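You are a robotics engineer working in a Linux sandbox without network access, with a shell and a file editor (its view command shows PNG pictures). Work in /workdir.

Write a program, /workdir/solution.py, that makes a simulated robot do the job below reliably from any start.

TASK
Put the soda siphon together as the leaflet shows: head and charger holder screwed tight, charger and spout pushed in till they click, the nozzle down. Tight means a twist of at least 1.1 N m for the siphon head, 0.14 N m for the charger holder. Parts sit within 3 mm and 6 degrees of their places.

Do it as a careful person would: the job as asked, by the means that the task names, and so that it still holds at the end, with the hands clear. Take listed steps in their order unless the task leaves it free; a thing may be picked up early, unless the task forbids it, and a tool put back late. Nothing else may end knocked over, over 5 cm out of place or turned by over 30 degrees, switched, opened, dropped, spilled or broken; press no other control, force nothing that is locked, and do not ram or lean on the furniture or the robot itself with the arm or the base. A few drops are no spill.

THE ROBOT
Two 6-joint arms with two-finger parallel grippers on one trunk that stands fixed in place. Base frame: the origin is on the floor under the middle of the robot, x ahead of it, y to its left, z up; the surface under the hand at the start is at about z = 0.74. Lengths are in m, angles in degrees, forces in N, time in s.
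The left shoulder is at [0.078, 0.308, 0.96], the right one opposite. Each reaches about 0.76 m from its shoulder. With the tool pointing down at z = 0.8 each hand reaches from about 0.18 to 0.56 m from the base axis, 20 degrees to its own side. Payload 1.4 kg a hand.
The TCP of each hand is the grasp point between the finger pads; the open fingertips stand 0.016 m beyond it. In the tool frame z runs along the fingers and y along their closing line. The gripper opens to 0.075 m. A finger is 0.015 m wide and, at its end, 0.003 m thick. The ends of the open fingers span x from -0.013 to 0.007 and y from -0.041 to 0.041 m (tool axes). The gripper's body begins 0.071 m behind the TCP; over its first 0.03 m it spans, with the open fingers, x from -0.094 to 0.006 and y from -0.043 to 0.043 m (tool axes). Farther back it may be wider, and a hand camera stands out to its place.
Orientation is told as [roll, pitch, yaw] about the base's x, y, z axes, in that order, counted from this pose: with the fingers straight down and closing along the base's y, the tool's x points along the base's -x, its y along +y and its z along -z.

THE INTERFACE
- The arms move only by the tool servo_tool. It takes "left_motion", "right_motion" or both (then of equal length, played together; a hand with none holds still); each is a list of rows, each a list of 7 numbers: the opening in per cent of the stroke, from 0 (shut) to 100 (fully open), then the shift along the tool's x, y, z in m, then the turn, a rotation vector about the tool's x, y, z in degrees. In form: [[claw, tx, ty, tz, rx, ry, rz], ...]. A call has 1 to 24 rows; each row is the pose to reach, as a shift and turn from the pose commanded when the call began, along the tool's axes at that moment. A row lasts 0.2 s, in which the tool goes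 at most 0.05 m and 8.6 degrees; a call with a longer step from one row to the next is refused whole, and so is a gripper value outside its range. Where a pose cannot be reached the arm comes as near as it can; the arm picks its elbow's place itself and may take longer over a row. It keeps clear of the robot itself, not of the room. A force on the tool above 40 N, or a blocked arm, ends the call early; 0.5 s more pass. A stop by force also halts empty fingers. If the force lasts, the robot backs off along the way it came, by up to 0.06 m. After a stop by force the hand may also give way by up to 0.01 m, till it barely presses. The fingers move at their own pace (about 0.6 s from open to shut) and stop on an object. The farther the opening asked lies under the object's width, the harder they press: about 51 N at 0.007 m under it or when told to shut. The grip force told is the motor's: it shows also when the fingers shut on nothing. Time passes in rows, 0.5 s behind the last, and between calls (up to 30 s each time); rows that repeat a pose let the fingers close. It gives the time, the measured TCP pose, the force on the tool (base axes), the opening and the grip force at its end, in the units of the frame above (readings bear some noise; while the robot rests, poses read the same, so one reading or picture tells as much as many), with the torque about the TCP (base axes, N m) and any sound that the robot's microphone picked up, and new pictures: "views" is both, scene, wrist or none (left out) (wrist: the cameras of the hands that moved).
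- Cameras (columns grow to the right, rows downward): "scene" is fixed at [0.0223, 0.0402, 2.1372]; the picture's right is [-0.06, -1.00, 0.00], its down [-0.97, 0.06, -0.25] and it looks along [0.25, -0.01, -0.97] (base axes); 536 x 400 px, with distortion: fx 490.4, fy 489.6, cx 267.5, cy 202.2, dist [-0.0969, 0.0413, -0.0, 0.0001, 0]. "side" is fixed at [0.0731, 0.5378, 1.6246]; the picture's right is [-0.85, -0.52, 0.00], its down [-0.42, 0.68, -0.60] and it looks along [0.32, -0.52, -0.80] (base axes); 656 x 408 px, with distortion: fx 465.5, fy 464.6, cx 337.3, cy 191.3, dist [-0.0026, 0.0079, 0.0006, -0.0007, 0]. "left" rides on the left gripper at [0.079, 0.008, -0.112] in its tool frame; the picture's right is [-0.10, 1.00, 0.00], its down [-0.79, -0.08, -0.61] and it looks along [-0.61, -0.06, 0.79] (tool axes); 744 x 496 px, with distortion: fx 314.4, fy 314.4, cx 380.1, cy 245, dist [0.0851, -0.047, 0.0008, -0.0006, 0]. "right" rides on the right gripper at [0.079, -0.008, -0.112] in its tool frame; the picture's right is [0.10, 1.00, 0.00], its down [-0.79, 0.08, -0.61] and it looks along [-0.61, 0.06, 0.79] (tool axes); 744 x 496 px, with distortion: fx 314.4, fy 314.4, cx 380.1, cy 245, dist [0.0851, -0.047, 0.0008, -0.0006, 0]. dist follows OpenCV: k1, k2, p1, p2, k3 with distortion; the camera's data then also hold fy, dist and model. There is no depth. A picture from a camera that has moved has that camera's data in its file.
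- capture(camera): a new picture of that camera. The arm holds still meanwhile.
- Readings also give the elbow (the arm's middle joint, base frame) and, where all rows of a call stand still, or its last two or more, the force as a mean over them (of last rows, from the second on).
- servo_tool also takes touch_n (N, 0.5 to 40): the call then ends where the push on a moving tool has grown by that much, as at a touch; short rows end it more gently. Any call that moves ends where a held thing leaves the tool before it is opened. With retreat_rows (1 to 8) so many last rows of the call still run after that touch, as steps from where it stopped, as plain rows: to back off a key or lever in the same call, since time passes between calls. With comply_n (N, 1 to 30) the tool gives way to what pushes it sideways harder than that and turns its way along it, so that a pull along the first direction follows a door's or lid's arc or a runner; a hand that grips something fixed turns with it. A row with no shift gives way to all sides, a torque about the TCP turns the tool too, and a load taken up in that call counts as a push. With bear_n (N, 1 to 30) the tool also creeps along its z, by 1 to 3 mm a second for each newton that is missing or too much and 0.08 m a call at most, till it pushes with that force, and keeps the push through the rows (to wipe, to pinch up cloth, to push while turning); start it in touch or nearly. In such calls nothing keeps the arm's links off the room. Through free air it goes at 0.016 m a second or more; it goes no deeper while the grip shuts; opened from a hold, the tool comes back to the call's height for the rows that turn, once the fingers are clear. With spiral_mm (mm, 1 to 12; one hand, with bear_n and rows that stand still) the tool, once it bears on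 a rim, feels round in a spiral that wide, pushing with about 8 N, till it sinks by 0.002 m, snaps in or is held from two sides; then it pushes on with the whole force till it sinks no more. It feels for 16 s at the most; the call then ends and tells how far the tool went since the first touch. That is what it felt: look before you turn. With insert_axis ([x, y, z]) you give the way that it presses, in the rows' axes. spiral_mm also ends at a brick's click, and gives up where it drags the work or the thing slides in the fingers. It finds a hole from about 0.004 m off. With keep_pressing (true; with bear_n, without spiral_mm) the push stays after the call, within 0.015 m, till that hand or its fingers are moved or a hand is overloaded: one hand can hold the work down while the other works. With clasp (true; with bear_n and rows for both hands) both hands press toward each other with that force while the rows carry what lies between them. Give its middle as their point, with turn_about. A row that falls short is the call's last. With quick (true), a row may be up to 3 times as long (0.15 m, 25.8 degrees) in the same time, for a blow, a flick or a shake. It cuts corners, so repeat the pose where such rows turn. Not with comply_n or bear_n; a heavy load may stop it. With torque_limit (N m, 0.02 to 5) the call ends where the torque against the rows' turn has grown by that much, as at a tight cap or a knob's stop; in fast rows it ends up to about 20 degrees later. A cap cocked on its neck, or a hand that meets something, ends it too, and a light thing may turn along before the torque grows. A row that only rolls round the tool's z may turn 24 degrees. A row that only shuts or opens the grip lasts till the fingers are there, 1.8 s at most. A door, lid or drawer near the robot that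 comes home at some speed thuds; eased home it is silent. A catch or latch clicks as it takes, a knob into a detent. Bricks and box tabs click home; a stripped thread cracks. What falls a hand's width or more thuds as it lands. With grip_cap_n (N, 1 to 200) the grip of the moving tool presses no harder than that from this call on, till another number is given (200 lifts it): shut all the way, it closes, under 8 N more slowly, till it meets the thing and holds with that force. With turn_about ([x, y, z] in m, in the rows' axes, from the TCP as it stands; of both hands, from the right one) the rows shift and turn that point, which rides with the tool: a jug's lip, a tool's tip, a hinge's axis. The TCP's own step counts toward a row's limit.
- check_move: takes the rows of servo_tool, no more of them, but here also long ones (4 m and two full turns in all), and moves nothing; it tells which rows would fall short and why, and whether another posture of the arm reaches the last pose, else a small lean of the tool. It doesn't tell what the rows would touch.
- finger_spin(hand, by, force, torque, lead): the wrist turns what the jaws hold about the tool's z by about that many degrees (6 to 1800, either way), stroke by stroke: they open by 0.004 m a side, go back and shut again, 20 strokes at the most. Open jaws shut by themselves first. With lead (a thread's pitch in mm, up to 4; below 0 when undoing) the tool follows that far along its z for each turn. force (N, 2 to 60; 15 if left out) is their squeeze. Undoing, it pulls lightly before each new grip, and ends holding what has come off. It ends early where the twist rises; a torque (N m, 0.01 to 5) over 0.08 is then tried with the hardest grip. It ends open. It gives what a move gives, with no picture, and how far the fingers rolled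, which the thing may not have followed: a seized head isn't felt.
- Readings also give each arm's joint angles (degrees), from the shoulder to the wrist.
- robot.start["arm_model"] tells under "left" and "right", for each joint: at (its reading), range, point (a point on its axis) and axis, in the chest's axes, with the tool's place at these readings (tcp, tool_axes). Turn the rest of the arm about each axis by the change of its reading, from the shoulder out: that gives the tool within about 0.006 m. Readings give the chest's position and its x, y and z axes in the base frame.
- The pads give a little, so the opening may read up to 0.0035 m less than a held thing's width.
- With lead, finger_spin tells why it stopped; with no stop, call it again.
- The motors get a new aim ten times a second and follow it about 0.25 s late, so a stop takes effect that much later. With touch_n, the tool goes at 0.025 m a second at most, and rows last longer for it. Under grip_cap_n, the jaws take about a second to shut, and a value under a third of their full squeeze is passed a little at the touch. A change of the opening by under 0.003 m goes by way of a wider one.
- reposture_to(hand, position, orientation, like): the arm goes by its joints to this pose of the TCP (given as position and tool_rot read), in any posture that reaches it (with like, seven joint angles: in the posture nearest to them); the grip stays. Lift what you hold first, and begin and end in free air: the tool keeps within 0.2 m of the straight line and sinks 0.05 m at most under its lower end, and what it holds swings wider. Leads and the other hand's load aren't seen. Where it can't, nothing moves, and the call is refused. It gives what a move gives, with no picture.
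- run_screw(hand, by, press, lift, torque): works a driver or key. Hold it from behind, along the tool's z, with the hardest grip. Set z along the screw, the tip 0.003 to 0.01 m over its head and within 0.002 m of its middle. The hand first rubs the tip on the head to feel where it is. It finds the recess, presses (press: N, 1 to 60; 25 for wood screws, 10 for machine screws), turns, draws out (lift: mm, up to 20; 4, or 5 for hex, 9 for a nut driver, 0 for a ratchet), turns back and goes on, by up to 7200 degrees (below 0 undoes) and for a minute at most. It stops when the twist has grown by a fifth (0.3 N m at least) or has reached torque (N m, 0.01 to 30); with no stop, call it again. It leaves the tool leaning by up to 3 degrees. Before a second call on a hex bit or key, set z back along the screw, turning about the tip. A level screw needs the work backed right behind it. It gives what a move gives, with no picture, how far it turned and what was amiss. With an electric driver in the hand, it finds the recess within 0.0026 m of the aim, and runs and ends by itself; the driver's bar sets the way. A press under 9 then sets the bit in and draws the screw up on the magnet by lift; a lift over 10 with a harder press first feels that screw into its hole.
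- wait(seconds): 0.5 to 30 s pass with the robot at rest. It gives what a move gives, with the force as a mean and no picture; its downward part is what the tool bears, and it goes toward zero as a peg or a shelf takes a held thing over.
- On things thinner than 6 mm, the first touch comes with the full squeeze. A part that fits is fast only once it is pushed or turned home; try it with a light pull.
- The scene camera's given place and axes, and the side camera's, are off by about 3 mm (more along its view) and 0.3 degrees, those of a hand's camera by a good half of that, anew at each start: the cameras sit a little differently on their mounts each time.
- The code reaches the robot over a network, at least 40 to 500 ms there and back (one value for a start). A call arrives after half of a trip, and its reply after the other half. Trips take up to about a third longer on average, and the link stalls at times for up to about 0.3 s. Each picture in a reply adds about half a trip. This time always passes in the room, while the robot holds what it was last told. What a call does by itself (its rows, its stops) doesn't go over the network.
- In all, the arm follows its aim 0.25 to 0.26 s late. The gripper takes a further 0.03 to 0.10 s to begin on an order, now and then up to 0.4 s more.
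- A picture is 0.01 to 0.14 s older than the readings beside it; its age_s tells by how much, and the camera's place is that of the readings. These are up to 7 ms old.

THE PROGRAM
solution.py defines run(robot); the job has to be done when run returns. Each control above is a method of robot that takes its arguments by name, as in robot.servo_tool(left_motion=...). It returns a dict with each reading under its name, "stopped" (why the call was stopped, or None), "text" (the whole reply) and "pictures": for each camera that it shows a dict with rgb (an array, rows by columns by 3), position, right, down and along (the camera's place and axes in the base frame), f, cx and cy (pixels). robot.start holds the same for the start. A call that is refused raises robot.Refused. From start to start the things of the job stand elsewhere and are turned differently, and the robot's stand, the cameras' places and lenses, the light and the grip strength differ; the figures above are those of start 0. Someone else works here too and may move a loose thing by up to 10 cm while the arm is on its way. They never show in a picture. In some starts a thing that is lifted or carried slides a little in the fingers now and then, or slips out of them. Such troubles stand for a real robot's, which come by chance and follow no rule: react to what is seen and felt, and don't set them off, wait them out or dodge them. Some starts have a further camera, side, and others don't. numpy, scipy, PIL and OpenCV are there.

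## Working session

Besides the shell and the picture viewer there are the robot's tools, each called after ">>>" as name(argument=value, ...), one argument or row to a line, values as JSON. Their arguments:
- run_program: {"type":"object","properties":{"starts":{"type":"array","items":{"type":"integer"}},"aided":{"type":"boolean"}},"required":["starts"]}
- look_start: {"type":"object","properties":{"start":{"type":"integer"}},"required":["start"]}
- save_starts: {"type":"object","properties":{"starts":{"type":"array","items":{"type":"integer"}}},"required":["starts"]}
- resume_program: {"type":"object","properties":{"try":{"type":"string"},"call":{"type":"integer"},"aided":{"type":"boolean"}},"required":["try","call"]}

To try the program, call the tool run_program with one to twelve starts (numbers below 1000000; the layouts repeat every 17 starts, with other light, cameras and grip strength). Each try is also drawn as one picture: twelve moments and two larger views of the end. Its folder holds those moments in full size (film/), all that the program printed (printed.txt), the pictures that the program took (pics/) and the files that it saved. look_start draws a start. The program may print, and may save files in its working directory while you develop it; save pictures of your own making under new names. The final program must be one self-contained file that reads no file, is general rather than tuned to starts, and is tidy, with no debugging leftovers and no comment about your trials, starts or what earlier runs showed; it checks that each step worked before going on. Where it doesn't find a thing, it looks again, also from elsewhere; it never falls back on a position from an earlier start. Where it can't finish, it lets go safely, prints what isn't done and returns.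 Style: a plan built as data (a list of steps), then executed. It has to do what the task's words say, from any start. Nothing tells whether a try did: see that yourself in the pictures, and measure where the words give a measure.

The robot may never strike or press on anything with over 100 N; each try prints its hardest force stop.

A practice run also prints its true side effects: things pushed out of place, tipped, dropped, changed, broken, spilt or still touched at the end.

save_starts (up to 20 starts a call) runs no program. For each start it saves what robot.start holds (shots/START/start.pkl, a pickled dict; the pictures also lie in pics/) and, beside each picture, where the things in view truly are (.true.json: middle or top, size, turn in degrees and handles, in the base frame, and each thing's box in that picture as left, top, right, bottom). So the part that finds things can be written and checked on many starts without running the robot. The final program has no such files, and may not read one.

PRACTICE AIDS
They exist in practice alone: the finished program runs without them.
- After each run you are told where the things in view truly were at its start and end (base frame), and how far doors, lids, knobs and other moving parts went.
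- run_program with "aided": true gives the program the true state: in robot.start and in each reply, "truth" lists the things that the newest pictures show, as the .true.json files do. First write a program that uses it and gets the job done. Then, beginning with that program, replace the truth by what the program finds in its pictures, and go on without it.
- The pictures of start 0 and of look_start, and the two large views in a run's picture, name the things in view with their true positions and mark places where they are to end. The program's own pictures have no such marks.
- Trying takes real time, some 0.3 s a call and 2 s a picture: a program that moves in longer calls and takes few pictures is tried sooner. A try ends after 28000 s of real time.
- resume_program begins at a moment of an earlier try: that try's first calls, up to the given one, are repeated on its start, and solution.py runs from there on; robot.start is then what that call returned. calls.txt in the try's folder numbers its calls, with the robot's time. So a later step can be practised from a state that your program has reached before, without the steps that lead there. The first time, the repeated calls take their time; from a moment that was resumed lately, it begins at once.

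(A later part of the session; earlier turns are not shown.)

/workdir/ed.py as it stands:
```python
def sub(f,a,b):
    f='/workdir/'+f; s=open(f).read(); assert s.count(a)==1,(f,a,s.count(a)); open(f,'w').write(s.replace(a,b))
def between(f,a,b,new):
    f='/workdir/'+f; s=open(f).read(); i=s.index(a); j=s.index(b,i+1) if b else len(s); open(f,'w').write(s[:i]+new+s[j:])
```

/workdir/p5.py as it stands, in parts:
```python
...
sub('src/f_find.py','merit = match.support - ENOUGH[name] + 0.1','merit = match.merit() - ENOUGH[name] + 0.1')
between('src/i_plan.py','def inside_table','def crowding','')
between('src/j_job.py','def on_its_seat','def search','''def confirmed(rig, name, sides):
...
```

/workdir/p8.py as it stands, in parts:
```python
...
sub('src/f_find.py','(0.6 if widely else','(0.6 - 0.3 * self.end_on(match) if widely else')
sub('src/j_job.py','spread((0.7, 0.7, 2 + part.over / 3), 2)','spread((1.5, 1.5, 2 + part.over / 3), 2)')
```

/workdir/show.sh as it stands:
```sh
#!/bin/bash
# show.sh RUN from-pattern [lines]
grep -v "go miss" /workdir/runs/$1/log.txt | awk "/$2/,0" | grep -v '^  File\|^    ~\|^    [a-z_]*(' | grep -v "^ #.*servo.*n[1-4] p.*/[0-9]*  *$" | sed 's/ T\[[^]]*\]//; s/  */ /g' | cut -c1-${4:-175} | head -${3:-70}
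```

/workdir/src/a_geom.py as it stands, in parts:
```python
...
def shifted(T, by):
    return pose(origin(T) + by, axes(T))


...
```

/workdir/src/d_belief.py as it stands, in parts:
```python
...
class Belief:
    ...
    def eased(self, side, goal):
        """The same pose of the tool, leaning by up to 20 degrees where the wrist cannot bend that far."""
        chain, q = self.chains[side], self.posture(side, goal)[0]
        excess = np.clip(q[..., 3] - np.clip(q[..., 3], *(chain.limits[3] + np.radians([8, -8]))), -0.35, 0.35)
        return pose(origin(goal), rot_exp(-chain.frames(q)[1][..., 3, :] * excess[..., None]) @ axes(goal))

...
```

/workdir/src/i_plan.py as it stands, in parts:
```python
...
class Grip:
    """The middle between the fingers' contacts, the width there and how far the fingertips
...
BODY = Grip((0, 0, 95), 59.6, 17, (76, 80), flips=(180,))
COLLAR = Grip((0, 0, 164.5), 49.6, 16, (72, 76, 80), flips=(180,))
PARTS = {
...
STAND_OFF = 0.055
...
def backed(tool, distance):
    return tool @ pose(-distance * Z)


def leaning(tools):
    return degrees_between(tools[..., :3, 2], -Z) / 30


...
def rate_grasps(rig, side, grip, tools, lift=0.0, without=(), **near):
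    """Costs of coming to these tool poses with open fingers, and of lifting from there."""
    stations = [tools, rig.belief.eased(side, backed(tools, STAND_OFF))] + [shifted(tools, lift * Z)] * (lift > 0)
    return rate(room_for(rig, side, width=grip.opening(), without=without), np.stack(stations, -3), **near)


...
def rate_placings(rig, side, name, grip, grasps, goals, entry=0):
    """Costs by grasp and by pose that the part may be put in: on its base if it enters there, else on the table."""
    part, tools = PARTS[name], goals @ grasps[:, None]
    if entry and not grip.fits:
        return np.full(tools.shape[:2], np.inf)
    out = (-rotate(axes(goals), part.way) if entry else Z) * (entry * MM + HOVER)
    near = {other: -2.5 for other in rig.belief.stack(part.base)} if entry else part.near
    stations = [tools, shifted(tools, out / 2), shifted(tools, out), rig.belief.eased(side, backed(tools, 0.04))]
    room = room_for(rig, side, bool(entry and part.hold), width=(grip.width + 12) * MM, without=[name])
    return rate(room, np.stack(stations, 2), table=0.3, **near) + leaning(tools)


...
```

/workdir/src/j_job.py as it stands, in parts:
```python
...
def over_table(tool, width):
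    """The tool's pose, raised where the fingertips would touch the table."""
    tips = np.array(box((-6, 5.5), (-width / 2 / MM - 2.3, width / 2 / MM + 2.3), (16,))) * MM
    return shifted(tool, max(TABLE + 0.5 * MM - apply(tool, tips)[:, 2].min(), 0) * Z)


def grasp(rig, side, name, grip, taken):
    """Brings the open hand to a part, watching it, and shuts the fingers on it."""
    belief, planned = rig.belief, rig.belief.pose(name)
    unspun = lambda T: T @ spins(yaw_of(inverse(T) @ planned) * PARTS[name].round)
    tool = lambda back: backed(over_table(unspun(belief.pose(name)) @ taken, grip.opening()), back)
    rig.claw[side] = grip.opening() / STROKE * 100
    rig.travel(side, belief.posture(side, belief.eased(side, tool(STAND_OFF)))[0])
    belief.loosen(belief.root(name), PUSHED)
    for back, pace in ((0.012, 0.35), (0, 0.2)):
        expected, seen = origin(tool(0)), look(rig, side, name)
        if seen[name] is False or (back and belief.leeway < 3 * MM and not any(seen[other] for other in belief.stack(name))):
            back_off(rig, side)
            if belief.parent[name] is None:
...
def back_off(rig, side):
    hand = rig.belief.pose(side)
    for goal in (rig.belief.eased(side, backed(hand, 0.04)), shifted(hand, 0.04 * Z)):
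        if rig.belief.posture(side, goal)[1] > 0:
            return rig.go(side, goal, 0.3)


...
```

```bash
cd /workdir; grep -n "^== \|WIND holder" runs/037_start84/log.txt | tail -14 | cut -c1-150; tail -52 runs/037_start84/log.txt | grep -v "go miss" | sed 's/ T\[[^]]*\]//g; s/  */ /g' | cut -c1-180 | head -48
```

```text
285:== step 6 fit ['head'] after call 174 real 373s cpu 48
340:== step 7 screw ['head'] after call 203 real 437s cpu 60
518:== step 8 swivel [] after call 335 real 1034s cpu 121
530:== step 9 fit ['spout'] after call 339 real 1039s cpu 121
594:== step 10 fit ['charger'] after call 373 real 1107s cpu 127
647:== step 11 fit ['holder'] after call 402 real 1179s cpu 132
711:== step 12 screw ['holder'] after call 434 real 1261s cpu 137
727:   WIND holder plan 215 went 215 twist 0.02 friction 0.09 short 0.2 (-105.0, 0.945, 0)
749:   WIND holder plan 225 went 225 twist 0.03 friction 0.09 short -1.0 (31.0, 0.944, 0)
771:   WIND holder plan 230 went 230 twist 0.03 friction 0.09 short -2.1 (161.0, 0.942, 0)
792:   WIND holder plan 230 went 229 twist 0.03 friction 0.09 short -3.3 (-68.0, 0.941, 1)
815:   WIND holder plan 230 went 182 twist 0.67 friction 0.09 short -4.7 (110.0, 0.941, 0)
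831:== step 13 stand_clear [] after call 519 real 1571s cpu 144
849:== end after call 526 real 1591s
 #501 1002s servo r n24 p[ 286.7 -115.3 1036. ] F[3.6 2.5 2.5] w49.9/0 
 #502 1007s servo r n20 p[ 332.6 -79.6 1050. ] F[3.5 1.8 2.4] w49.9/0 
 #503 LOOK r holder=True righ+0.40/0 foot+0.71/0 bloc+0.71/1 hold+0.58/0 spou+0.36/1
 #504 1010s servo r n8 p[ 327.2 -75. 1010.9] F[-3.6 -4.5 -3.7] w49.9/0 
 #505 LOOK r holder=True righ+0.41/1 bott+0.34/1 foot+0.71/1 hold+0.56/1 spou+0.32/1
 #506 1012s servo r n8 p[325.5 -73.7 998.1] F[-4.2 -5. -3.5] w49.9/0 
 trim True in 0 miss [-0.2 0.2 -0.1] 0.3deg
 #507 1014s servo r n2 p[325.4 -73.7 998.3] F[-4.3 -5.4 -0.7] w28.7/51 
 #508 1018s servo r n17 p[324.5 -73.8 998. ] F[-3.6 -3.4 0. ] w28.7/50 {'torque_limit': 0.14} 
 #509 1022s servo r n17 p[324.2 -74. 997.5] F[-3.1 -1.7 -0.1] w28.7/51 {'torque_limit': 0.14} 
 #510 1027s servo r n17 p[324.1 -73.1 997.4] F[4.7 4.2 4.3] w28.6/52 {'torque_limit': 0.14} 
 #511 1031s servo r n17 p[323.8 -72.2 997.2] F[ 0.7 -0.3 -0.3] w28.6/51 {'torque_limit': 0.14} stopped in row 10 (right hand): the torque grew by the amount asked; the commanded po
 #512 1032s servo r n3 p[323.9 -72.3 997.1] F[-0.3 -0.7 -0. ] w28.6/51 
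 #513 1034s servo r n3 p[323.9 -72.2 997.2] F[ 0.4 -0.7 1.1] w28.6/51 
 #514 1035s servo r n3 p[323.9 -72.2 997.2] F[ 0.9 -1. 0.3] w28.6/51 
 WIND holder plan 230 went 182 twist 0.67 friction 0.09 short -4.7 (110.0, 0.941, 0)
 #515 1036s servo r n4 p[323.8 -72. 997.2] F[0.1 0.5 0.2] w28.6/51 
 #516 1037s servo r n2 p[323.8 -72.1 997.2] F[-0.7 0.2 -0.2] w50.7/0 
 #517 1039s servo r n6 p[ 319.2 -71.4 1035.7] F[ 0.8 -0.6 -3.2] w50.7/0 
 #518 LOOK r holder=True righ+0.56/1 bloc+0.82/1 hold+0.61/1 head+0.47/1 spou+0.81/3
 #519 LOOK l left+0.49/1 hold+0.78/2 head+0.43/1 spou+0.36/1
 foot on None [276.6 -52.2 740.7] tilt 1.0 yaw -166 true [0.281, -0.057, 0.751] z[0.74, 0.762] tilt 0 yaw -115.0
 bottle on foot [-0.1 -0.4 5.6] tilt 1.0 yaw 103 true [0.28, -0.057, 0.827] z[0.745, 0.91] tilt 0 yaw -146.0
 sleeve on bottle [ 0. -0. 115.2] tilt 0.1 yaw -62 true [0.28, -0.056, 0.888] z[0.86, 0.916] tilt 0 yaw -13.0
 tube on sleeve [ 0.5 0.5 -94.2] tilt 0.3 yaw 75 true [0.279, -0.056, 0.851] z[0.766, 0.937] tilt 0 yaw 167.0
 gasket on tube [ -0.1 -0.1 155.2] tilt 0.5 yaw -46 true [0.28, -0.056, 0.924] z[0.921, 0.928] tilt 0 yaw 20.0
 head on bottle [ -0.1 -0.3 153.5] tilt 0.3 yaw -23 true [0.303, -0.052, 0.932] z[0.898, 0.967] tilt 0 yaw -23.0
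 spout on head [ -0.7 -33.4 44.7] tilt 1.0 yaw 68 true [0.261, -0.102, 0.933] z[0.916, 0.951] tilt 90 yaw -23.0
 charger on head [51.6 0.3 45.6] tilt 1.0 yaw 113 true [0.328, -0.077, 0.977] z[0.944, 1.009] tilt 1 yaw 94.0
 holder on head [51.8 -0.2 41.7] tilt 0.3 yaw 57 true [0.328, -0.077, 0.978] z[0.94, 1.015] tilt 0 yaw 110.0
== step 13 stand_clear [] after call 519 real 1571s cpu 144
 #520 1041s servo l n2 p[275.9 -52.7 913.2] F[-0.2 0.2 0.4] w70.0/0 
 #521 1044s servo l n12 p[289.6 -17.8 921.8] F[-7. -1. -1.5] w70.0/0 
 #522 LOOK l left+0.49/1 bott?0.13/1 foot+0.61/1 bloc!0.03/0 hold!0.12/5 head+0.23/2 spou?0.05/0
 #523 1050s servo l n24 p[265.8 343.5 998.2] F[3.2 0.2 1.5] w70.0/0 heard: thud
 #524 1051s servo l n1 p[265.5 344. 998.1] F[ 3.8 -0.1 2.4] w70.0/0 
 #525 1053s servo r n9 p[ 378.4 -246.9 1102.4] F[3.6 2. 5. ] w50.7/0 
 #526 1056s servo r n9 p[ 251.4 -348.7 1002.2] F[4.2 0.4 2.1] w50.7/0 
 foot on None [277.5 -52.4 740.7] tilt 1.0 yaw -167 true [0.355, -0.03, 0.751] z[0.74, 0.762] tilt 0 yaw -127.0
 bottle on foot [ 0.2 -0.1 5.7] tilt 0.6 yaw 102 true [0.336, 0.074, 0.787] z[0.727, 0.848] tilt 77 yaw 59.0
 sleeve on bottle [ 0. -0. 115.2] tilt 0.1 yaw -64 true [0.292, 0.113, 0.801] z[0.774, 0.827] tilt 77 yaw -135.0
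 tube on sleeve [ 0.5 0.5 -94.2] tilt 0.3 yaw 73 true [0.318, 0.09, 0.79] z[0.752, 0.829] tilt 75 yaw 45.0
 gasket on tube [ -0.1 -0.1 155.2] tilt 0.5 yaw -47 true [0.266, 0.138, 0.809] z[0.788, 0.83] tilt 75 yaw -126.0
 head on bottle [ -0.2 -0.3 153.5] tilt 0.3 yaw -25 true [0.247, 0.125, 0.819] z[0.764, 0.874] tilt 77 yaw -136.0
 spout on head [ -0.7 -33.4 44.7] tilt 1.0 yaw 67 true [0.26, 0.16, 0.766] z[0.733, 0.798] tilt 160 yaw -137.0
 charger on head [51.6 0.3 45.6] tilt 1.0 yaw 111 true [0.193, 0.138, 0.808] z[0.791, 0.825] tilt 78 yaw 4.0
 holder on head [51.8 -0.2 41.6] tilt 0.3 yaw 56 true [0.192, 0.138, 0.809] z[0.781, 0.838] tilt 76 yaw 24.0
== end after call 526 real 1591s
```

```bash
cd /workdir; ls runs/037_start84/film | tail -5; python3 -c "
import cv2,numpy as np
a=[cv2.resize(cv2.imread(f'runs/037_start84/v{n}.jpg'),None,fx=.5,fy=.5,interpolation=cv2.INTER_AREA) for n in (518,519,522)]
a.append(cv2.resize(cv2.imread(f'runs/037_start84/v505.jpg'),None,fx=.5,fy=.5,interpolation=cv2.INTER_AREA))
cv2.imwrite('v.png',np.vstack([np.hstack(a[:2]),np.hstack(a[2:])]))"; grep -n "servo l" runs/037_start84/log.txt | tail -22 | sed 's/ r n.*//; s/  */ /g' | cut -c1-140
```

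```text
07_464s.png
08_642s.png
09_840s.png
10_935s.png
11_1056s.png
520: #337 682s servo l n8 p[302.7 -27.7 848.5] F[-7.2 0.6 3. ] T[-0.1, 0.02, 0.08] w74.5/0 
523: #339 688s servo l n21 p[ 252.3 345.2 1008.2] F[ 3.4 -0.8 2.9] T[-0.11, 0.04, 0.0] w74.5/0 
532: #341 697s servo l n24 p[306.2 -3.9 918.9] F[-3.7 1. 1.4] T[0.09, -0.09, -0.04] w69.8/0 
534: #343 700s servo l n11 p[281.8 -40.8 907. ] F[ 6. 0.9 -3.5] T[0.1, -0.06, 0.0] w69.8/0 
537: #345 703s servo l n8 p[272.9 -49.6 905.6] F[ 6. -0.1 -3.2] T[-0.02, -0.03, 0.02] w69.8/0 
539: #346 705s servo l n6 p[271.7 -51. 908.2] F[ 5.7 0. -3.3] T[0.01, 0.0, 0.02] w69.8/0 
541: #347 706s servo l n4 p[277.3 -54.3 914.6] F[ 2.7 -0.5 -3.7] T[-0.06, 0.08, -0.01] w69.7/0 
543: #348 708s servo l n4 p[275.8 -53.2 912.2] F[-0.5 0.6 2.4] T[-0.12, 0.03, -0.02] w69.9/0 
546: #349 710s servo l n2 p[276.4 -53.9 912.3] F[ 0.4 -0. 2.2] T[-0.06, 0.05, -0.01] w50.3/51 
580: #368 734s servo l n4 p[277.7 -53.7 912.4] F[2.3 1.4 2.5] T[0.1, 0.05, 0.01] w50.3/50
581: #369 735s servo l n4 p[277.3 -54. 912.4] F[2.3 3.5 2.5] T[0.1, 0.03, -0.02] w50.3/51
582: #370 737s servo l n4 p[277. -54.3 912.5] F[4.3 6.2 2.6] T[0.09, 0.02, -0.04] w50.3/50
583: #371 739s servo l n6 p[278. -53.4 912.3] F[-0.6 -0.9 2.6] T[0.18, 0.04, -0.03] w50.3/51
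631: #396 775s servo l n3 p[277.7 -53.2 912.5] F[-0.4 -0.6 2.1] T[0.1, 0.13, 0.03] w50.2/51
632: #397 776s servo l n3 p[277.7 -53.5 912.6] F[ 1.6 -0.1 2.1] T[0.27, 0.27, -0.02] w50.2/50
633: #398 778s servo l n3 p[277.3 -53.1 912.9] F[-3.7 -1. 2.9] T[0.23, 0.35, -0.02] w50.2/50
634: #399 779s servo l n3 p[277.1 -53.1 913. ] F[-3.8 -1.3 1.8] T[0.13, 0.51, -0.01] w50.2/50
635: #400 780s servo l n4 p[277. -53. 913.] F[ 0.3 -0.3 2.6] T[0.18, -0.09, -0.05] w50.2/49
832: #520 1041s servo l n2 p[275.9 -52.7 913.2] F[-0.2 0.2 0.4] T[0.01, 0.03, 0.01] w70.0/0 
833: #521 1044s servo l n12 p[289.6 -17.8 921.8] F[-7. -1. -1.5] T[-0.07, 0.19, 0.04] w70.0/0 
836: #523 1050s servo l n24 p[265.8 343.5 998.2] F[3.2 0.2 1.5] T[-0.07, -0.08, 0.08] w70.0/0 heard: thud
837: #524 1051s servo l n1 p[265.5 344. 998.1] F[ 3.8 -0.1 2.4] T[-0.05, -0.1, 0.03] w70.0/0 
```

View /workdir/v.png

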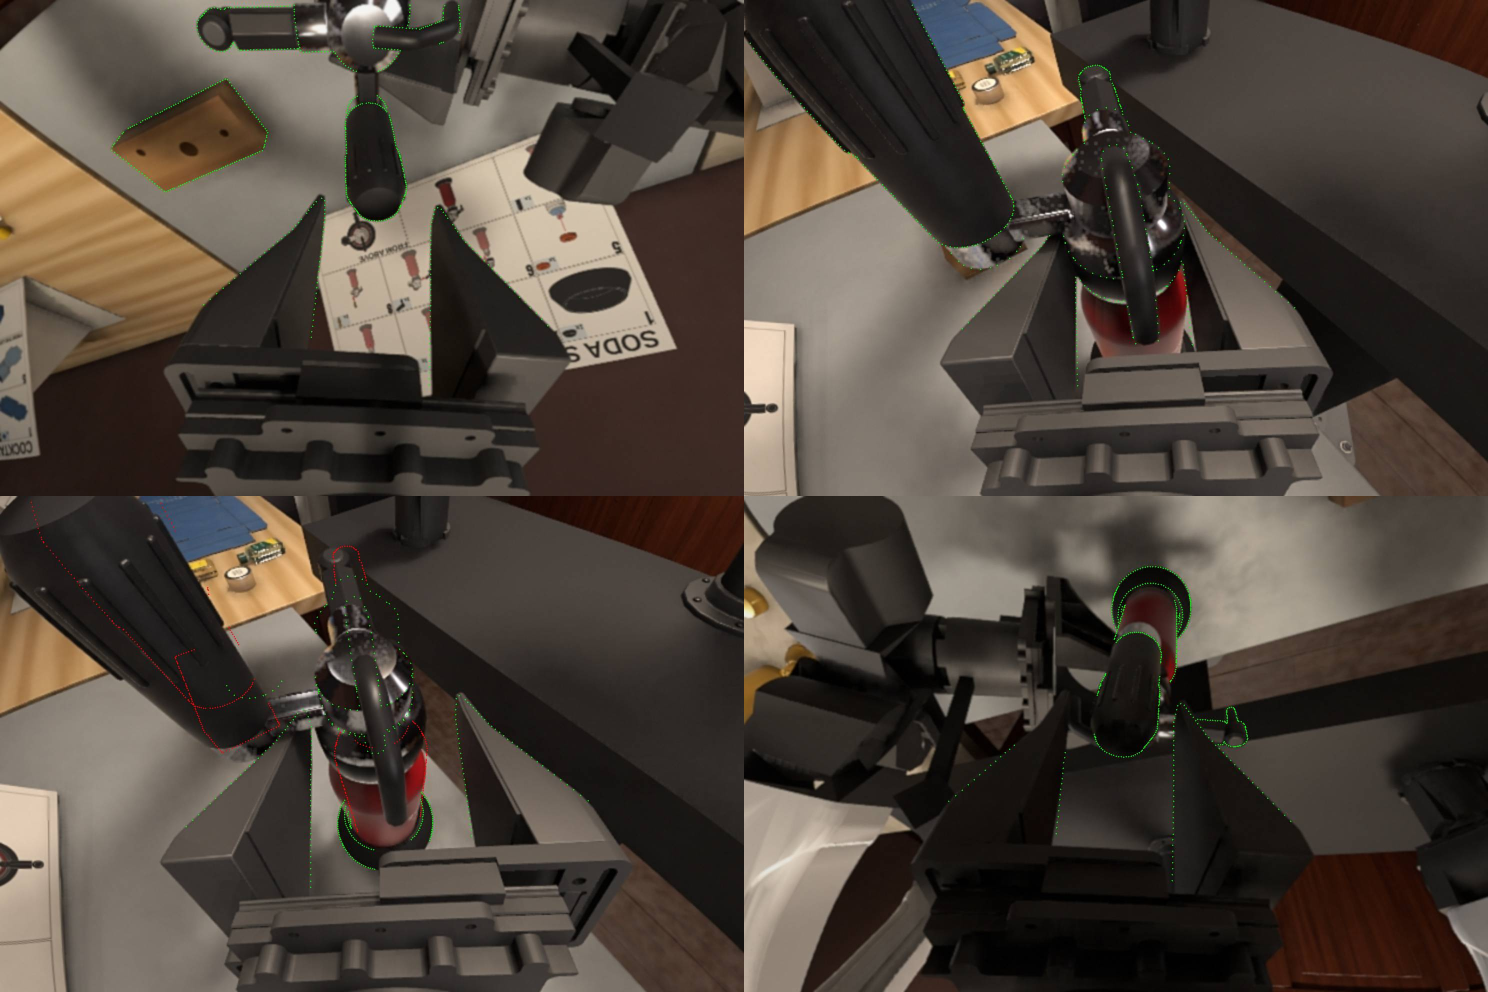

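```bash
cd /workdir; cat > e.py <<'E'
from ed import *
sub('src/i_plan.py','COLLAR = Grip((0, 0, 164.5)','COLLAR = Grip((0, 0, 163)')
sub('src/i_plan.py','''def leaning(tools):''','''def withdrawn(tools, distance):
    """Tool poses drawn back along the fingers; a hand that comes from the side stays level, clear of what juts out above."""
    along = tools[..., :3, 2]
    return shifted(tools, -distance * np.where(np.abs(along[..., 2:]) < 0.33, along * [1, 1, 0], along))


def leaning(tools):''')
sub('src/i_plan.py','rig.belief.eased(side, backed(tools, STAND_OFF))','rig.belief.eased(side, withdrawn(tools, STAND_OFF))')
sub('src/i_plan.py','rig.belief.eased(side, backed(tools, 0.04))','rig.belief.eased(side, withdrawn(tools, 0.04))')
sub('src/j_job.py','tool = lambda back: backed(over_table(','tool = lambda back: withdrawn(over_table(')
sub('src/j_job.py','rig.belief.eased(side, backed(hand, 0.04))','rig.belief.eased(side, withdrawn(hand, 0.04))')
E
PYTHONPATH=. python3 e.py; grep -n "backed" src/*.py | cut -c1-140; grep -n "def eased" -A14 src/*.py; ./show.sh 037_start80 "step 6" 200 150 | grep -v "^ #[0-9]* [0-9]*s servo\|^ [a-z]* on \(foot\|None\|bottle\|sleeve\|tube\)" | head -64
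```

```text
src/i_plan.py:117:def backed(tool, distance):
src/i_plan.py:376:    gazes = np.concatenate([backed(pose(points.mean(0), turns), distance) for distance in distances])
src/d_belief.py:94:    def eased(self, side, goal):
src/d_belief.py-95-        """The same pose of the tool, leaning by up to 20 degrees where the wrist cannot bend that far."""
src/d_belief.py-96-        chain, q = self.chains[side], self.posture(side, goal)[0]
src/d_belief.py-97-        excess = np.clip(q[..., 3] - np.clip(q[..., 3], *(chain.limits[3] + np.radians([8, -8]))), -0.35, 0.35)
src/d_belief.py-98-        return pose(origin(goal), rot_exp(-chain.frames(q)[1][..., 3, :] * excess[..., None]) @ axes(goal))
src/d_belief.py-99-
src/d_belief.py-100-    def moved(self, side, q):
src/d_belief.py-101-        change = q - self.q[side]
src/d_belief.py-102-        self.heading[side] = np.where(np.abs(change) > np.radians(0.15), np.sign(change), self.heading[side])
src/d_belief.py-103-        self.q[side] = q
src/d_belief.py-104-        self.hands.pop(side, None)
src/d_belief.py-105-        travel = np.degrees(norm(change * [1, 1, 1, 0.7, 0.7, 0.5]))
src/d_belief.py-106-        keep, slot = np.exp(-travel / 80 - 0.02 * min(travel, 1)), self.slot[side + " wander"]
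src/d_belief.py-107-        self.local[side + " wander"] = self.local[side + " wander"] * keep
src/d_belief.py-108-        self.P[slot] *= keep
== step 6 fit ['head'] after call 190 real 445s cpu 56
 TAKE head right cost 1.3 grip (0, 0, 46.5) tilt 20 up -0.3
 #193 LOOK r head=True righ+0.53/1 hold+0.72/1 head+0.54/2
 #195 LOOK r head=True righ+0.44/0 head+0.54/2
 trim True in 0 miss [-0.6 -0.4 0.1] 0.1deg
 #199 LOOK r head=True righ+0.56/1 hold+0.72/1 head+0.49/1
 head in hand [16.8 -0.7 55.9] ax [-18.6 0.6 -54.2] to seat [ 33.9 161.6 -131.7] 1.7deg sd [15.4 3.4 0.8] ERR [ 2.1 -0.7 -0. ] tilt 2/2
!! TROUBLE after call 201: the head has slipped out of the fingers < fit insert hover travel follow play feel_grips
 #207 LOOK r head=True righ+0.50/1 bott+0.28/0 foot+0.81/1 bloc+0.55/1 hold+0.77/0 head+0.27/1 spou+0.57/0
 TAKE head right cost 32.2 grip (0, 0, 12) tilt 90 up -1.0
 #210 LOOK r head=None righ+0.66/0 foot+0.68/1 bloc+0.81/1 head?0.25/1
!! TROUBLE after call 211: the head is not where it was < fit move take grasp
 #218 LOOK r head=True righ+0.68/1 bott+0.52/1 foot+0.75/1 bloc+0.74/1 hold+0.73/1 char+0.61/0 head+0.28/2 spou+0.61/0
 TAKE head right cost 31.8 grip (0, 0, 12) tilt 90 up -1.0
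 #220 LOOK r head=None righ+0.67/1 foot+0.68/1 bloc+0.86/1 head?0.25/1
!! TROUBLE after call 221: the head is not where it was < fit move take grasp
 #230 LOOK r head=None righ+0.60/1 bott+0.52/0 foot+0.72/0 bloc+0.62/0 char+0.68/0 head?0.17/1
 #232 LOOK l head=None left+0.51/0 bott+0.57/2 gask+0.57/1 head?0.17/1
 #247 LOOK l head=None left+0.37/0 head?0.18/3
 #249 LOOK r head=False righ+0.53/1 bott+0.39/1 head!0.09/1
!! TROUBLE after call 263: the head is nowhere to be seen < tidy_up find_all
 #270 LOOK r head=None righ+0.52/1 bott+0.44/1 gask+0.29/0 foot+0.60/1 head?0.19/1
 #272 LOOK l head=None left+0.50/1 bott+0.46/2 gask+0.75/1 head?0.18/1
 #288 LOOK r head=False righ+0.63/1 foot+0.68/1 bloc+0.78/1 char+0.61/0 head!0.14/1
 #290 LOOK l head=None left+0.42/1 bott+0.51/1 gask+0.69/1 slee+0.41/1 head?0.23/1
!! TROUBLE after call 309: the head is nowhere to be seen < tidy_up find_all
 #316 LOOK r head=True righ+0.60/1 foot+0.74/1 bloc+0.64/5 head+0.29/2 spou+0.40/0
 TAKE head right cost 36.5 grip (0, 0, 12) tilt 90 up -1.0
 #320 LOOK r head=None righ+0.65/1 foot+0.70/1 bloc+0.85/1 head?0.24/1
 #322 LOOK r head=True righ+0.55/1 bloc+0.78/1 head+0.34/1
 trim False in 3 miss [ 2.7 -2. 5.4] 0.7deg
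!! TROUBLE after call 327: the hand does not get to the head < fit take grasp
 TAKE head left cost 25.0 grip (0, 0, 12) tilt 45 up 0.7
 #332 LOOK l head=True left+0.47/1 hold+0.71/1 head+0.37/3
 #334 LOOK l head=True left+0.45/0 hold+0.81/2 head+0.40/2
 trim False in 3 miss [-2.7 2.4 -0.9] 1.1deg
 #341 LOOK l head=True left+0.45/1 hold+0.83/2 head+0.53/2
 head in hand [-12.1 -0.2 17.8] ax [ 42.5 0.9 -38.5] to seat [ -77.4 127.3 -122.6] 76.1deg sd [10.3 6.3 0.7] ERR [ 0.4 3.1 -0.6] tilt 76/76
!! TROUBLE after call 342: the head has slipped out of the fingers < fit insert hover travel follow play feel_grips
 #359 LOOK r head=None righ+0.59/0 head?0.18/2
 #361 LOOK l head=False left+0.37/0 bott+0.37/1 foot+0.67/1 bloc+0.77/0 hold+0.66/0 head!0.09/1 spou+0.41/0
!! TROUBLE after call 383: the head is nowhere to be seen < tidy_up find_all
 #397 LOOK l head=False left+0.61/1 bott+0.55/1 foot+0.73/1 bloc+0.86/0 char+0.69/1 head!0.13/0
```

```bash
cd /workdir; grep " head on " runs/037_start80/log.txt | cut -c1-150; grep -n "#199\|#20[01]\|#34[0-2]" runs/037_start80/log.txt | sed 's/  */ /g' | cut -c1-220; python3 -c "
import cv2,numpy as np
def crop(n):
    im=cv2.imread(f'runs/037_start80/v{n}.jpg'); m=(im[...,2].astype(int)-im[...,1]>150)&(im[...,0]<60)
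    ys,xs=np.nonzero(m); 
    cx,cy=(int(np.median(xs)),int(np.median(ys))) if len(xs)>20 else (744,400)
    x=np.clip(cx-250,0,988); y=np.clip(cy-220,0,552); return im[y:y+440,x:x+500]
a=[crop(n) for n in (210,230,232,359,397,361)]
cv2.imwrite('v.png',np.vstack([np.hstack(a[:3]),np.hstack(a[3:])]))"
```

```text
326: #199 LOOK r head=True righ+0.56/1 hold+0.72/1 head+0.49/1
328: #200 400s servo r n6 p[ 375.2 -140.4 993.4] F[ 1.1 -1.4 -1.7] T[0.09, -0.03, 0.06] w19.7/0 heard: thud
329: #201 401s servo r n11 p[ 373.9 -138.5 996.1] F[1.4 1.5 2. ] T[0.0, 0.05, 0.01] w0.1/39 stopped in row 1 (right hand): the held thing left the tool; the commanded pose is now the measured one stopped in row 1 (right 
492: #340 1446s servo l n6 p[472.5 -49.4 794.8] F[-0.9 -0.4 -5.2] T[-0.16, -0.05, 0.03] w49.6/50 
494: #341 LOOK l head=True left+0.45/1 hold+0.83/2 head+0.53/2
496: #342 1451s servo l n4 p[489.7 -61.4 894.8] F[-0.5 -0.4 -0.2] T[-0.03, 0.01, 0.01] w0.0/39 stopped in row 4 (left hand): the held thing left the tool; the commanded pose is now the measured one stopped in row 4 (left
```

View /workdir/v.png

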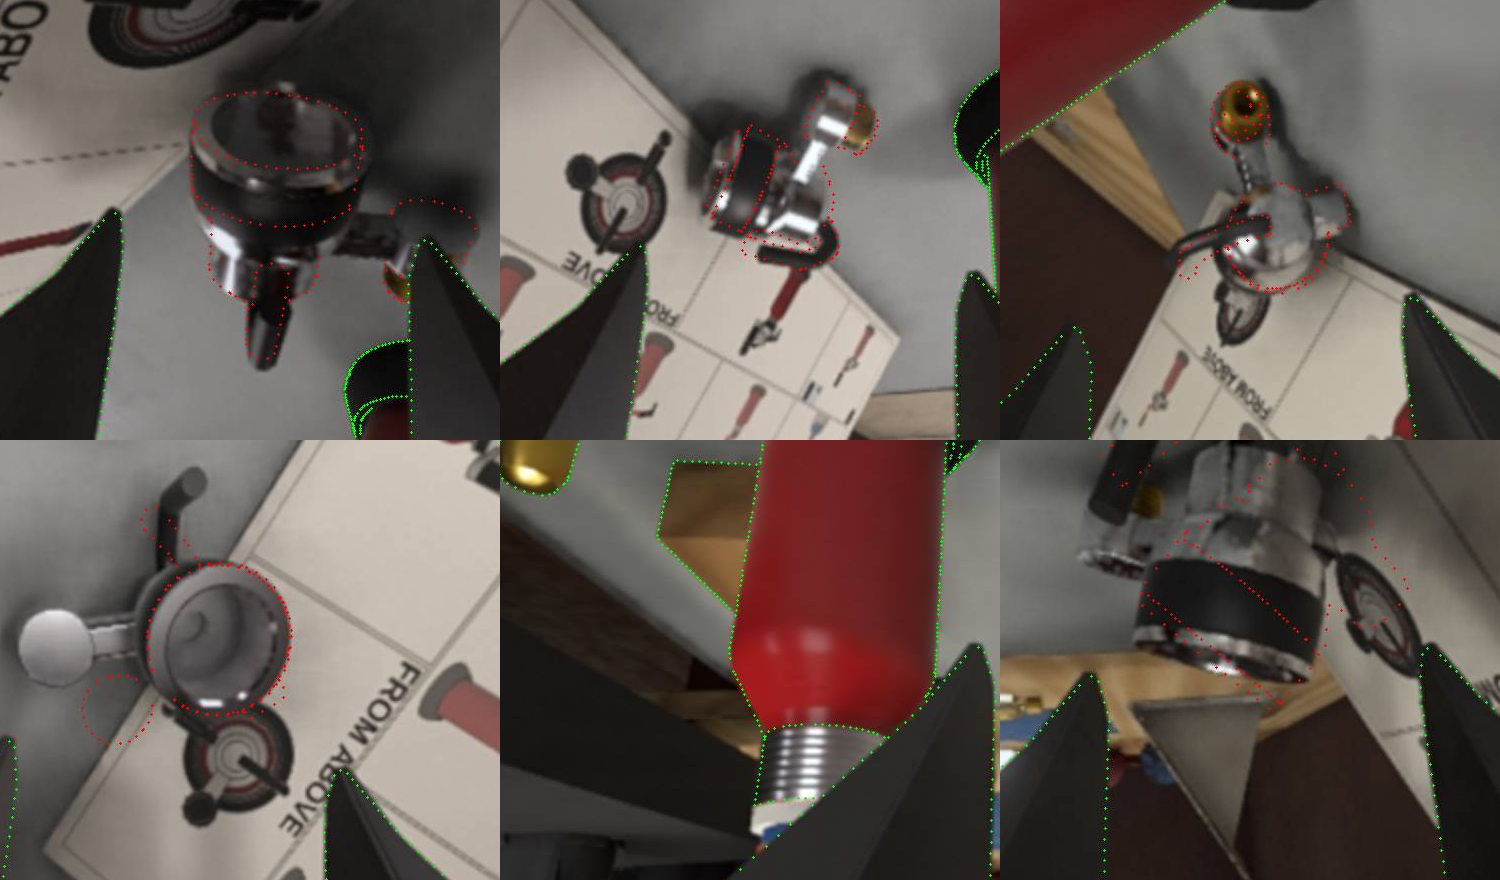

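```bash
cd /workdir; sed -n 76,199p src/f_find.py; grep -n "^class Match" -A112 src/e_vision.py
```

```text
class Eyes:
    """Keeps the belief in step with the hand cameras' pictures."""

    def __init__(self, belief, widths, grey):
        self.belief, self.widths, self.grey = belief, widths, grey
        self.mishaps, self.misses = False, collections.Counter()

    def view(self, side, picture):
        return View(side, picture, self.grey[side])

    def learn_grey(self, side, shots):
        """The table's colour in this camera: the middle of the brighter half of the table's middle."""
        grid = np.stack(np.meshgrid(np.linspace(0.2, 0.46, 40), np.linspace(-0.3, 0.2, 60), [TABLE]), -1).reshape(-1, 3)
        colours = []
        for camera, picture in shots:
            lens = Lens(picture)
            uv = lens.pixels(apply(inverse(camera), grid))
            u, v = uv[lens.inside(uv) & (uv[:, 1] < 200)].astype(int).T
            colours.append(picture["rgb"][v, u])
        colours = np.vstack(colours).astype(float) + 1
        shade = colours / colours.mean(1, keepdims=True)
        self.grey[side] = np.median(shade, 0) * np.percentile(colours.mean(1), 60)

    def match(self, view, name, belief=None):
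        belief = belief or self.belief
        scene = scenery(belief, self.widths, view.camera)
        shape, _ = scene.pop(name)
        prior, J = belief.relative(name, view.camera)
        glare = 1.0 if name == "tube" and belief.parent[name] in SIDES else 0.0
        match = Match(view, shape, prior, J @ belief.P @ J.T, list(scene.values()), glare)
        match.name, match.J, match.belief = name, J, belief
        return match

    def end_on(self, match):
        """The hand that holds the long tube sees little of how it swings between the fingers."""
        return match.name == "tube" and self.belief.parent["tube"] == match.view.side

    def accept(self, match):
        self.belief.update(match.J, *match.evidence(8 * self.end_on(match)))

    def refit(self, view, name, degrees):
        """A fit from afar, begun with the thing turned about its axis. It may have moved on the table,
        in the fingers or on its base."""
        trial, parent = self.belief.copy(), self.belief.parent[name]
        trial.local[name] = trial.local[name] @ pose(R=turn(Z, degrees))
        pivot = origin(inverse(trial.local[name])) if parent in SIDES else SHAPES[name].centre
        trial.loosen(name, MOVED[bool(parent) + (parent in SIDES)], pivot)
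        match = self.match(view, name, trial)
        if match.find() and match.draw():
            match.scan(6)
            match.polish()
        return match

    def track(self, view, name, widely=False):
        """Refines a known thing. True if it is seen, False if it should show but does not, else None.
        It may also be sought widely."""
        belief, parent = self.belief, self.belief.parent[name]
        match, enough = self.match(view, name), ENOUGH[name] * (0.85 if parent is None else 0.6)
        if not match.find() or match.outline.share < 0.25:
            return None
        plain = match.outline.share > 0.6 and match.blur() < 20
        match.polish()
        support = match.support * (norm(match.z) < 5.5 and match.outline.share > 0.2)
        if support < (0.6 - 0.3 * self.end_on(match) if widely else enough * (plain and parent is None and name in SHAPES)):
            turns = (0, -20, 20, -40, 40) if name == "head" and widely and parent not in SIDES else (0,)
            wide = max((self.refit(view, name, by) for by in turns), key=lambda m: m.support)
            if wide.support > max(enough + 0.08, support + 0.1) and wide.outline.share > 0.3 and norm(wide.z) < 4.5:
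                belief.P, belief.local, match, support = wide.belief.P, wide.belief.local, wide, wide.support
        self.note(view, match)
        if support > enough:
            self.accept(match)
            return True
        return False if plain and support < 0.55 * enough else None

    def note(self, view, match):
        pass

    def guesses(self, view, name, belief):
        """For each likely place of a thing: how many pixels it may be off, and the ways that it may rest there."""
        if name == "spout" and "block" in belief.local:
            for hole in IN_BLOCK:
                yield 6, [(hole, spread((1.5, 1.5, 1), (3, 2, 6)), "block")]
        camera, scene = belief.pose(view.camera), list(scenery(belief, self.widths, view.camera).values())
        for rest in (rest for rest in RESTS[name] if self.mishaps or not rest.fallen):
            colour, mark, size, turns = (FALLEN_MARKS if rest.fallen and name in FALLEN_MARKS else MARKS)[name]
            yaws = range(0, 360, 15) if rest.fallen and rest.lean[1] < 180 else turns
            poses = pose(TABLE * Z, turn(Z, yaws)) @ rest.pose()
            marks = apply(poses, np.array(mark) * MM)
            cov = spread((60, 60, rest.mm), (rest.degrees, rest.degrees, np.ptp(yaws) / len(yaws)))
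            slack = (0.5 + rest.fallen) * size + 3
            for place in patches_of(view, camera, scene, colour, marks[0, 2], size, 3):
                yield (int(4 + slack * MM * view.lens.f[0] / norm(place - origin(camera))),
                       [(T, cov, None) for T in shifted(poses, place - marks)])

    def candidates(self, view, name):
        """Fits at the likely places of a thing, best first. Which way round a fallen thing lies shows best in its colour."""
        belief, found = self.belief.copy(), []
        belief.forget(name)
        for reach, ways in list(self.guesses(view, name, belief)):
            trials = []
            for way in ways:
                belief.put(name, *way)
                match = self.match(view, name, belief)
                match.start = way
                if match.draw() and match.outline.share > 0.45:
                    match.scan(reach, bends=len(ways) == 1)
                    trials.append(match)
            trials = sorted(trials, key=lambda m: -m.support)[:3]
            for match, (pixels, bends) in itertools.product(trials, [(5, True), (reach, False)][:1 + self.mishaps]):
                if match.draw():
                    match.scan(pixels, bends)
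                match.polish()
            found += [m for m in trials if m.support > 0 and m.outline.share > 0.45]
        for match in found:
            match.bonus = 2 * match.overlap(MARKS[name][0]) if self.mishaps and name not in FALLEN_MARKS else 0
        return sorted(found, key=lambda m: -m.merit() - m.bonus)

    def adopt(self, match):
        self.belief.put(match.name, *match.start)
        self.accept(match)
        if self.belief.parent[match.name] == "block":
            self.belief.attach(match.name, None)

153:class Match:
154-    """A shape fitted to a picture. The pose is prior + root @ z, so z counts standard deviations.
155-    Glare may swell or shrink the outline by so many pixels."""
156-
157-    def __init__(self, view, shape, prior, cov, others, glare):
158-        self.view, self.shape, self.prior, self.others, self.glare = view, shape, prior, others, glare
159-        values, vectors = np.linalg.eigh(cov + spread(0.3, 0.2))
160-        self.root = vectors * np.sqrt(np.abs(values))
161-        self.z, self.support, self.outline = np.zeros(6), 0.0, None
162-
163-    def pose(self):
164-        return nudged(self.prior, self.root @ self.z)
165-
166-    def draw(self):
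167-        self.outline = Outline(self.shape, self.pose(), self.view.lens, self.others)
168-        return len(self.outline.points) >= 12 and self.view.lens.inside(self.outline.uv).all()
169-
170-    def blur(self):
171-        """How many pixels the prior leaves open."""
172-        return np.sqrt((norm(self.outline.by_twist @ self.root) ** 2).mean(0).max())
173-
174-    def scan(self, reach, bends=True):
175-        """Tries all shifts within reach for a few changes of size and tilt, and keeps the best."""
176-        line, view = self.outline, self.view
177-        field = line.by_twist @ self.root
178-        mean = field.mean(0)
179-        still = np.linalg.svd(mean)[2][2:].T
180-        _, sizes, ways = np.linalg.svd(line.normal_by_twist @ self.root @ still, full_matrices=False)
181-        steps = np.minimum(2.0 * sizes[:3] / np.sqrt(len(field)) / 1.3, [5, 2, 1] if bends else 0).astype(int)
182-        trials = np.array(list(itertools.product(*(np.arange(-n, n + 1) * 2.2 / (n + 0.3) for n in steps))))
183-        trials = trials[norm(trials) < 2.9] @ ways[:3] @ still.T
184-        offsets = np.clip(np.round(np.einsum("nij,tj->tni", field, trials)), -25, 25).astype(int)
185-        slack = np.abs(offsets).max()
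186-        angle = 2 * np.arctan2(line.normal[:, 1], line.normal[:, 0]).astype(np.float32)[:, None, None]
187-        cos, sin = (windows(m, line.uv, reach + slack) for m in view.edges())
188-        response = np.maximum(cos * np.cos(angle) + sin * np.sin(angle), 0) * view.suits(
189-            line, lambda m, i, side: windows(m, line.uv[i] + 2 * side * line.normal[i], reach + slack))
190-        response = cv2.dilate(response.reshape(-1, response.shape[2]), np.ones((3, 3))).reshape(response.shape)
191-        patches = sliding_window_view(response, (2 * reach + 1,) * 2, axis=(1, 2))
192-        shifts = np.stack(np.meshgrid(*[np.arange(-reach, reach + 1)] * 2), -1) @ np.linalg.pinv(mean).T
193-        best = -np.inf
194-        for trial, offset in zip(trials, offsets + slack):
195-            fit = cv2.blur(patches[np.arange(len(offset)), offset[:, 1], offset[:, 0]].mean(0), (2, 2), anchor=(0, 0))
196-            score = fit - dot(self.z + trial + shifts, self.z + trial + shifts) / 150
197-            if score.max() > best:
198-                best, at = score.max(), np.unravel_index(score.argmax(), score.shape)
199-                z, self.support = self.z + trial + shifts[at], fit[at]
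200-        self.z = z
201-
202-    def probe(self, reach):
203-        """The distance along each normal to the likeliest edge, and how good that edge is."""
204-        line, view = self.outline, self.view
205-        s = np.arange(-reach - 1.25, reach + 1.3, 0.5)
206-        path = line.uv[:, None] + s[:, None] * line.normal[:, None]
207-        beside = (line.normal[:, ::-1] * [-1, 1])[:, None]
208-        profile = sum(sample(view.image, path + k * beside) for k in (-1, 0, 1)) / 3
209-        step = norm(profile[:, 3:] - profile[:, :-3])
210-        s, path = (s[3:] + s[:-3]) / 2, (path[:, 3:] + path[:, :-3]) / 2
211-        angle = 2 * np.arctan2(line.normal[:, 1], line.normal[:, 0])[:, None]
212-        cos, sin = (sample(m, path) for m in view.edges())
213-        good = np.maximum(cos * np.cos(angle) + sin * np.sin(angle), 0) * view.suits(
214-            line, lambda m, i, side: sample(m, path[i] + 2 * side * line.normal[i, None]))
215-        peak = (step[:, 1:-1] >= step[:, 2:]) & (step[:, 1:-1] > step[:, :-2])
216-        score = peak * good[:, 1:-1] * np.sqrt(step[:, 1:-1]) * np.exp(-0.5 * (s[1:-1] / (0.8 * reach)) ** 2)
217-        rows, i = np.arange(len(score)), score.argmax(1) + 1
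218-        a, b, c = step[rows, i - 1], step[rows, i], step[rows, i + 1]
219-        found = score.max(1) > 0
220-        return np.where(found, s[i] + 0.25 * (a - c) / np.minimum(a - 2 * b + c, -1e-6), 0), found * good[rows, i]
221-
222-    def settle(self, reach):
223-        """One round of robust least squares on the edges near the outline."""
224-        self.outline.place(self.pose())
225-        gap, good = self.probe(reach)
226-        J, swell = self.outline.normal_by_twist, self.glare * self.outline.swell
227-        A, fit = np.c_[J @ self.root, swell], np.r_[self.z, 0, 0]
228-        gap = gap + A @ fit
229-        trust = good * min(self.outline.length / 6, 40) / len(gap) / max(0.5, reach / 3) ** 2
230-        for _ in range(5):
231-            weight = trust / (1 + ((gap - A @ fit) / (reach / 3)) ** 2)
232-            fit = np.linalg.solve(A.T @ (weight[:, None] * A) + np.eye(8), A.T @ (weight * gap))
233-        self.z, self.support = fit[:6], float(np.mean(good * ramp(np.abs(gap - A @ fit), 1.6, 0.6)))
234-        told = np.linalg.inv(swell.T @ (weight[:, None] * swell) + np.eye(2)) @ (swell.T * weight)
235-        weighed = J.T * weight - (J.T * weight) @ swell @ told
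236-        self.information, self.pull = weighed @ J, weighed @ gap
237-
238-    def find(self, guess=None, reach=70):
239-        """Looks near the guess, or as far around the prior as that leaves open. False if the shape is out of view."""
240-        if guess is not None:
241-            self.z = np.linalg.solve(self.root, twist_to(self.prior, guess))
242-        if not self.draw():
243-            return False
244-        if self.blur() > 1.2:
245-            self.scan(int(min(3.5 * self.blur() + 2, reach)))
246-        return True
247-
248-    def polish(self):
249-        for reaches in ((4, 3), (2, 1.5, 1.5)):
250-            if not self.draw():
251-                self.support = 0.0
252-                return
253-            for reach in reaches:
254-                self.settle(reach)
255-
256-    def merit(self):
257-        """The support, less for a shape that is mostly hidden."""
258-        return self.support * min(self.outline.share + 0.25, 1)
259-
260-    def overlap(self, colour):
261-        """How well a colour's patch in the picture and that colour on the shape coincide."""
262-        T, grid = self.pose(), np.linspace(-1.2, 1.2, 90) * self.shape.radius
263-        middle = apply(T, self.shape.centre)
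264-        across = unit(cross(middle, Y))
265-        rays = unit(middle + grid[:, None, None] * across + grid[:, None] * cross(unit(middle), across)).reshape(-1, 3)
```

```bash
cd /workdir; cat lib.py; grep -n "    def put" -A12 src/d_belief.py; grep -n "def loosen" -A8 src/d_belief.py; grep -n "^def spread" -A6 src/*.py; grep -n "^def nudged" -A5 src/*.py; sed -n 1,22p t53.py
```

```text
import os; os.environ['OMP_NUM_THREADS']='1'; os.environ['OPENBLAS_NUM_THREADS']='1'
import glob,pickle,time
for _f in sorted(glob.glob('/workdir/src/[a-y]_*.py')): exec(compile(open(_f).read(),_f,'exec'))
from dv import *
exec(open('/workdir/pk.py').read())
np.set_printoptions(precision=3,suppress=True,linewidth=200)
cv2.setNumThreads(1)
NAMES={'siphon foot':'foot','siphon bottle':'bottle','neck sleeve':'sleeve','riser tube':'tube','head gasket':'gasket','siphon head':'head','siphon spout':'spout','soda charger':'charger','charger holder':'holder','drying block':'block','leaflet':'leaflet'}
def state(d,i):
    s,_,tr,_=pload(f'/workdir/runs/{d}/state{i}.pkl'); rig=Rig.__new__(Rig); vars(rig).update(s); rig.belief.leeway=getattr(rig.belief,'leeway',0); return rig
fmt=lambda a:' '.join('  .' if not np.isfinite(x) else f'{x:3.0f}' for x in a)
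import json
def captures(d):
    """call number -> (side, picture, q)"""
    ns=[int(l.split()[0]) for l in open(f'/workdir/runs/{d}/calls.txt') if 'capture' in l]
    fs=[f for f in sorted(glob.glob(f'/workdir/runs/{d}/pics/*.png'),key=lambda f:int(os.path.basename(f).split('_')[0])) if not os.path.basename(f).startswith('000')]
    C=calls(d); return ns,fs,C
def shot(rig,f,C,n):
    side=f.split('_')[-1][:-4]; p=json.load(open(f[:-4]+'.json')); p['rgb']=cv2.imread(f)[...,::-1].copy(); s=Shot(rig.eyes,side,p); s.q=[c for c in C if c[0]<n][-1][4]; return s
38:    def put(self, name, local, cov, parent=None):
39-        self.forget(name)
40-        self.parent[name], self.local[name] = parent, local
41-        self.P[self.slot[name], self.slot[name]] = cov
42-
43-    def forget(self, name):
44-        self.P[self.slot[name]] = self.P[:, self.slot[name]] = 0
45-        self.local.pop(name, None)
46-        self.parent.pop(name, None)
47-
48-    def things(self):
49-        return [name for name in SHAPES if name in self.local]
50-
155:    def loosen(self, name, cov, point=(0, 0, 0)):
156-        """The thing may have moved about this point of it; cov is given in its parent's axes."""
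157-        M = np.eye(6) if self.local[name].ndim == 1 else carry(-rotate(axes(self.local[name]), point))
158-        self.P[self.slot[name], self.slot[name]] += M @ cov @ M.T
159-
160-    def attach(self, name, parent):
161-        """From now on the thing moves with this parent."""
162-        local, J = self.relative(name, parent)
163-        M = np.eye(len(self.P))
src/a_geom.py:121:def spread(mm, degrees):
src/a_geom.py-122-    """The covariance of a twist with these standard deviations."""
src/a_geom.py-123-    return np.diag(np.r_[np.broadcast_to(mm, 3) * MM, np.radians(np.broadcast_to(degrees, 3))] ** 2)
src/a_geom.py-124-
src/a_geom.py-125-
src/a_geom.py-126-def orthonormal(R):
src/a_geom.py-127-    u, _, vt = np.linalg.svd(R)
src/a_geom.py:100:def nudged(T, twist):
src/a_geom.py-101-    """T shifted by twist[:3] and turned about its own origin by twist[3:]."""
src/a_geom.py-102-    return pose(origin(T) + twist[..., :3], rot_exp(twist[..., 3:]) @ axes(T))
src/a_geom.py-103-
src/a_geom.py-104-
src/a_geom.py-105-def twist_to(A, B):
# head yaw recovery after strokes
from lib import *
import sys,re
res={}
for d in sys.argv[1:]:
    txt=open(f'runs/{d}/log.txt').read().split('\n')
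    ks=[k for k,l in enumerate(txt) if 'WIND head' in l]
    for k in ks[-3:]:
        true=float(txt[k].split('(')[1].split(',')[0])
        n=int([l for l in txt[k:] if 'LOOK' in l][0].split()[0][1:])
        b0,w,grey,side,pic,jpg=pload(f'runs/{d}/v{n:03d}.pkl'); pic['rgb']=cv2.imdecode(jpg,1)
        out=[]
        for off in (0,-30,30,-45):
            b=b0.copy(); e=Eyes(b,w,grey); v=e.view(side,pic)
            if off: b.local['head']=b.local['head']@spins(true+off-yaw_of(b.pose('head')))
            sup={}; e.note=lambda view,m:sup.__setitem__(m.name,m.support)
            t=time.time(); e.track_fingers(v); e.track_all(v,['head']); t=time.time()-t
            err=(yaw_of(b.pose('head'))-true+180)%360-180; out.append(f"{err:4.0f} {sup.get('head',0):.2f}"); res.setdefault(off,[]).append(abs(err)<6)
        print(d,n,' | '.join(out),f'{t:.1f}s')
print({k:np.mean(v) for k,v in res.items()})
```

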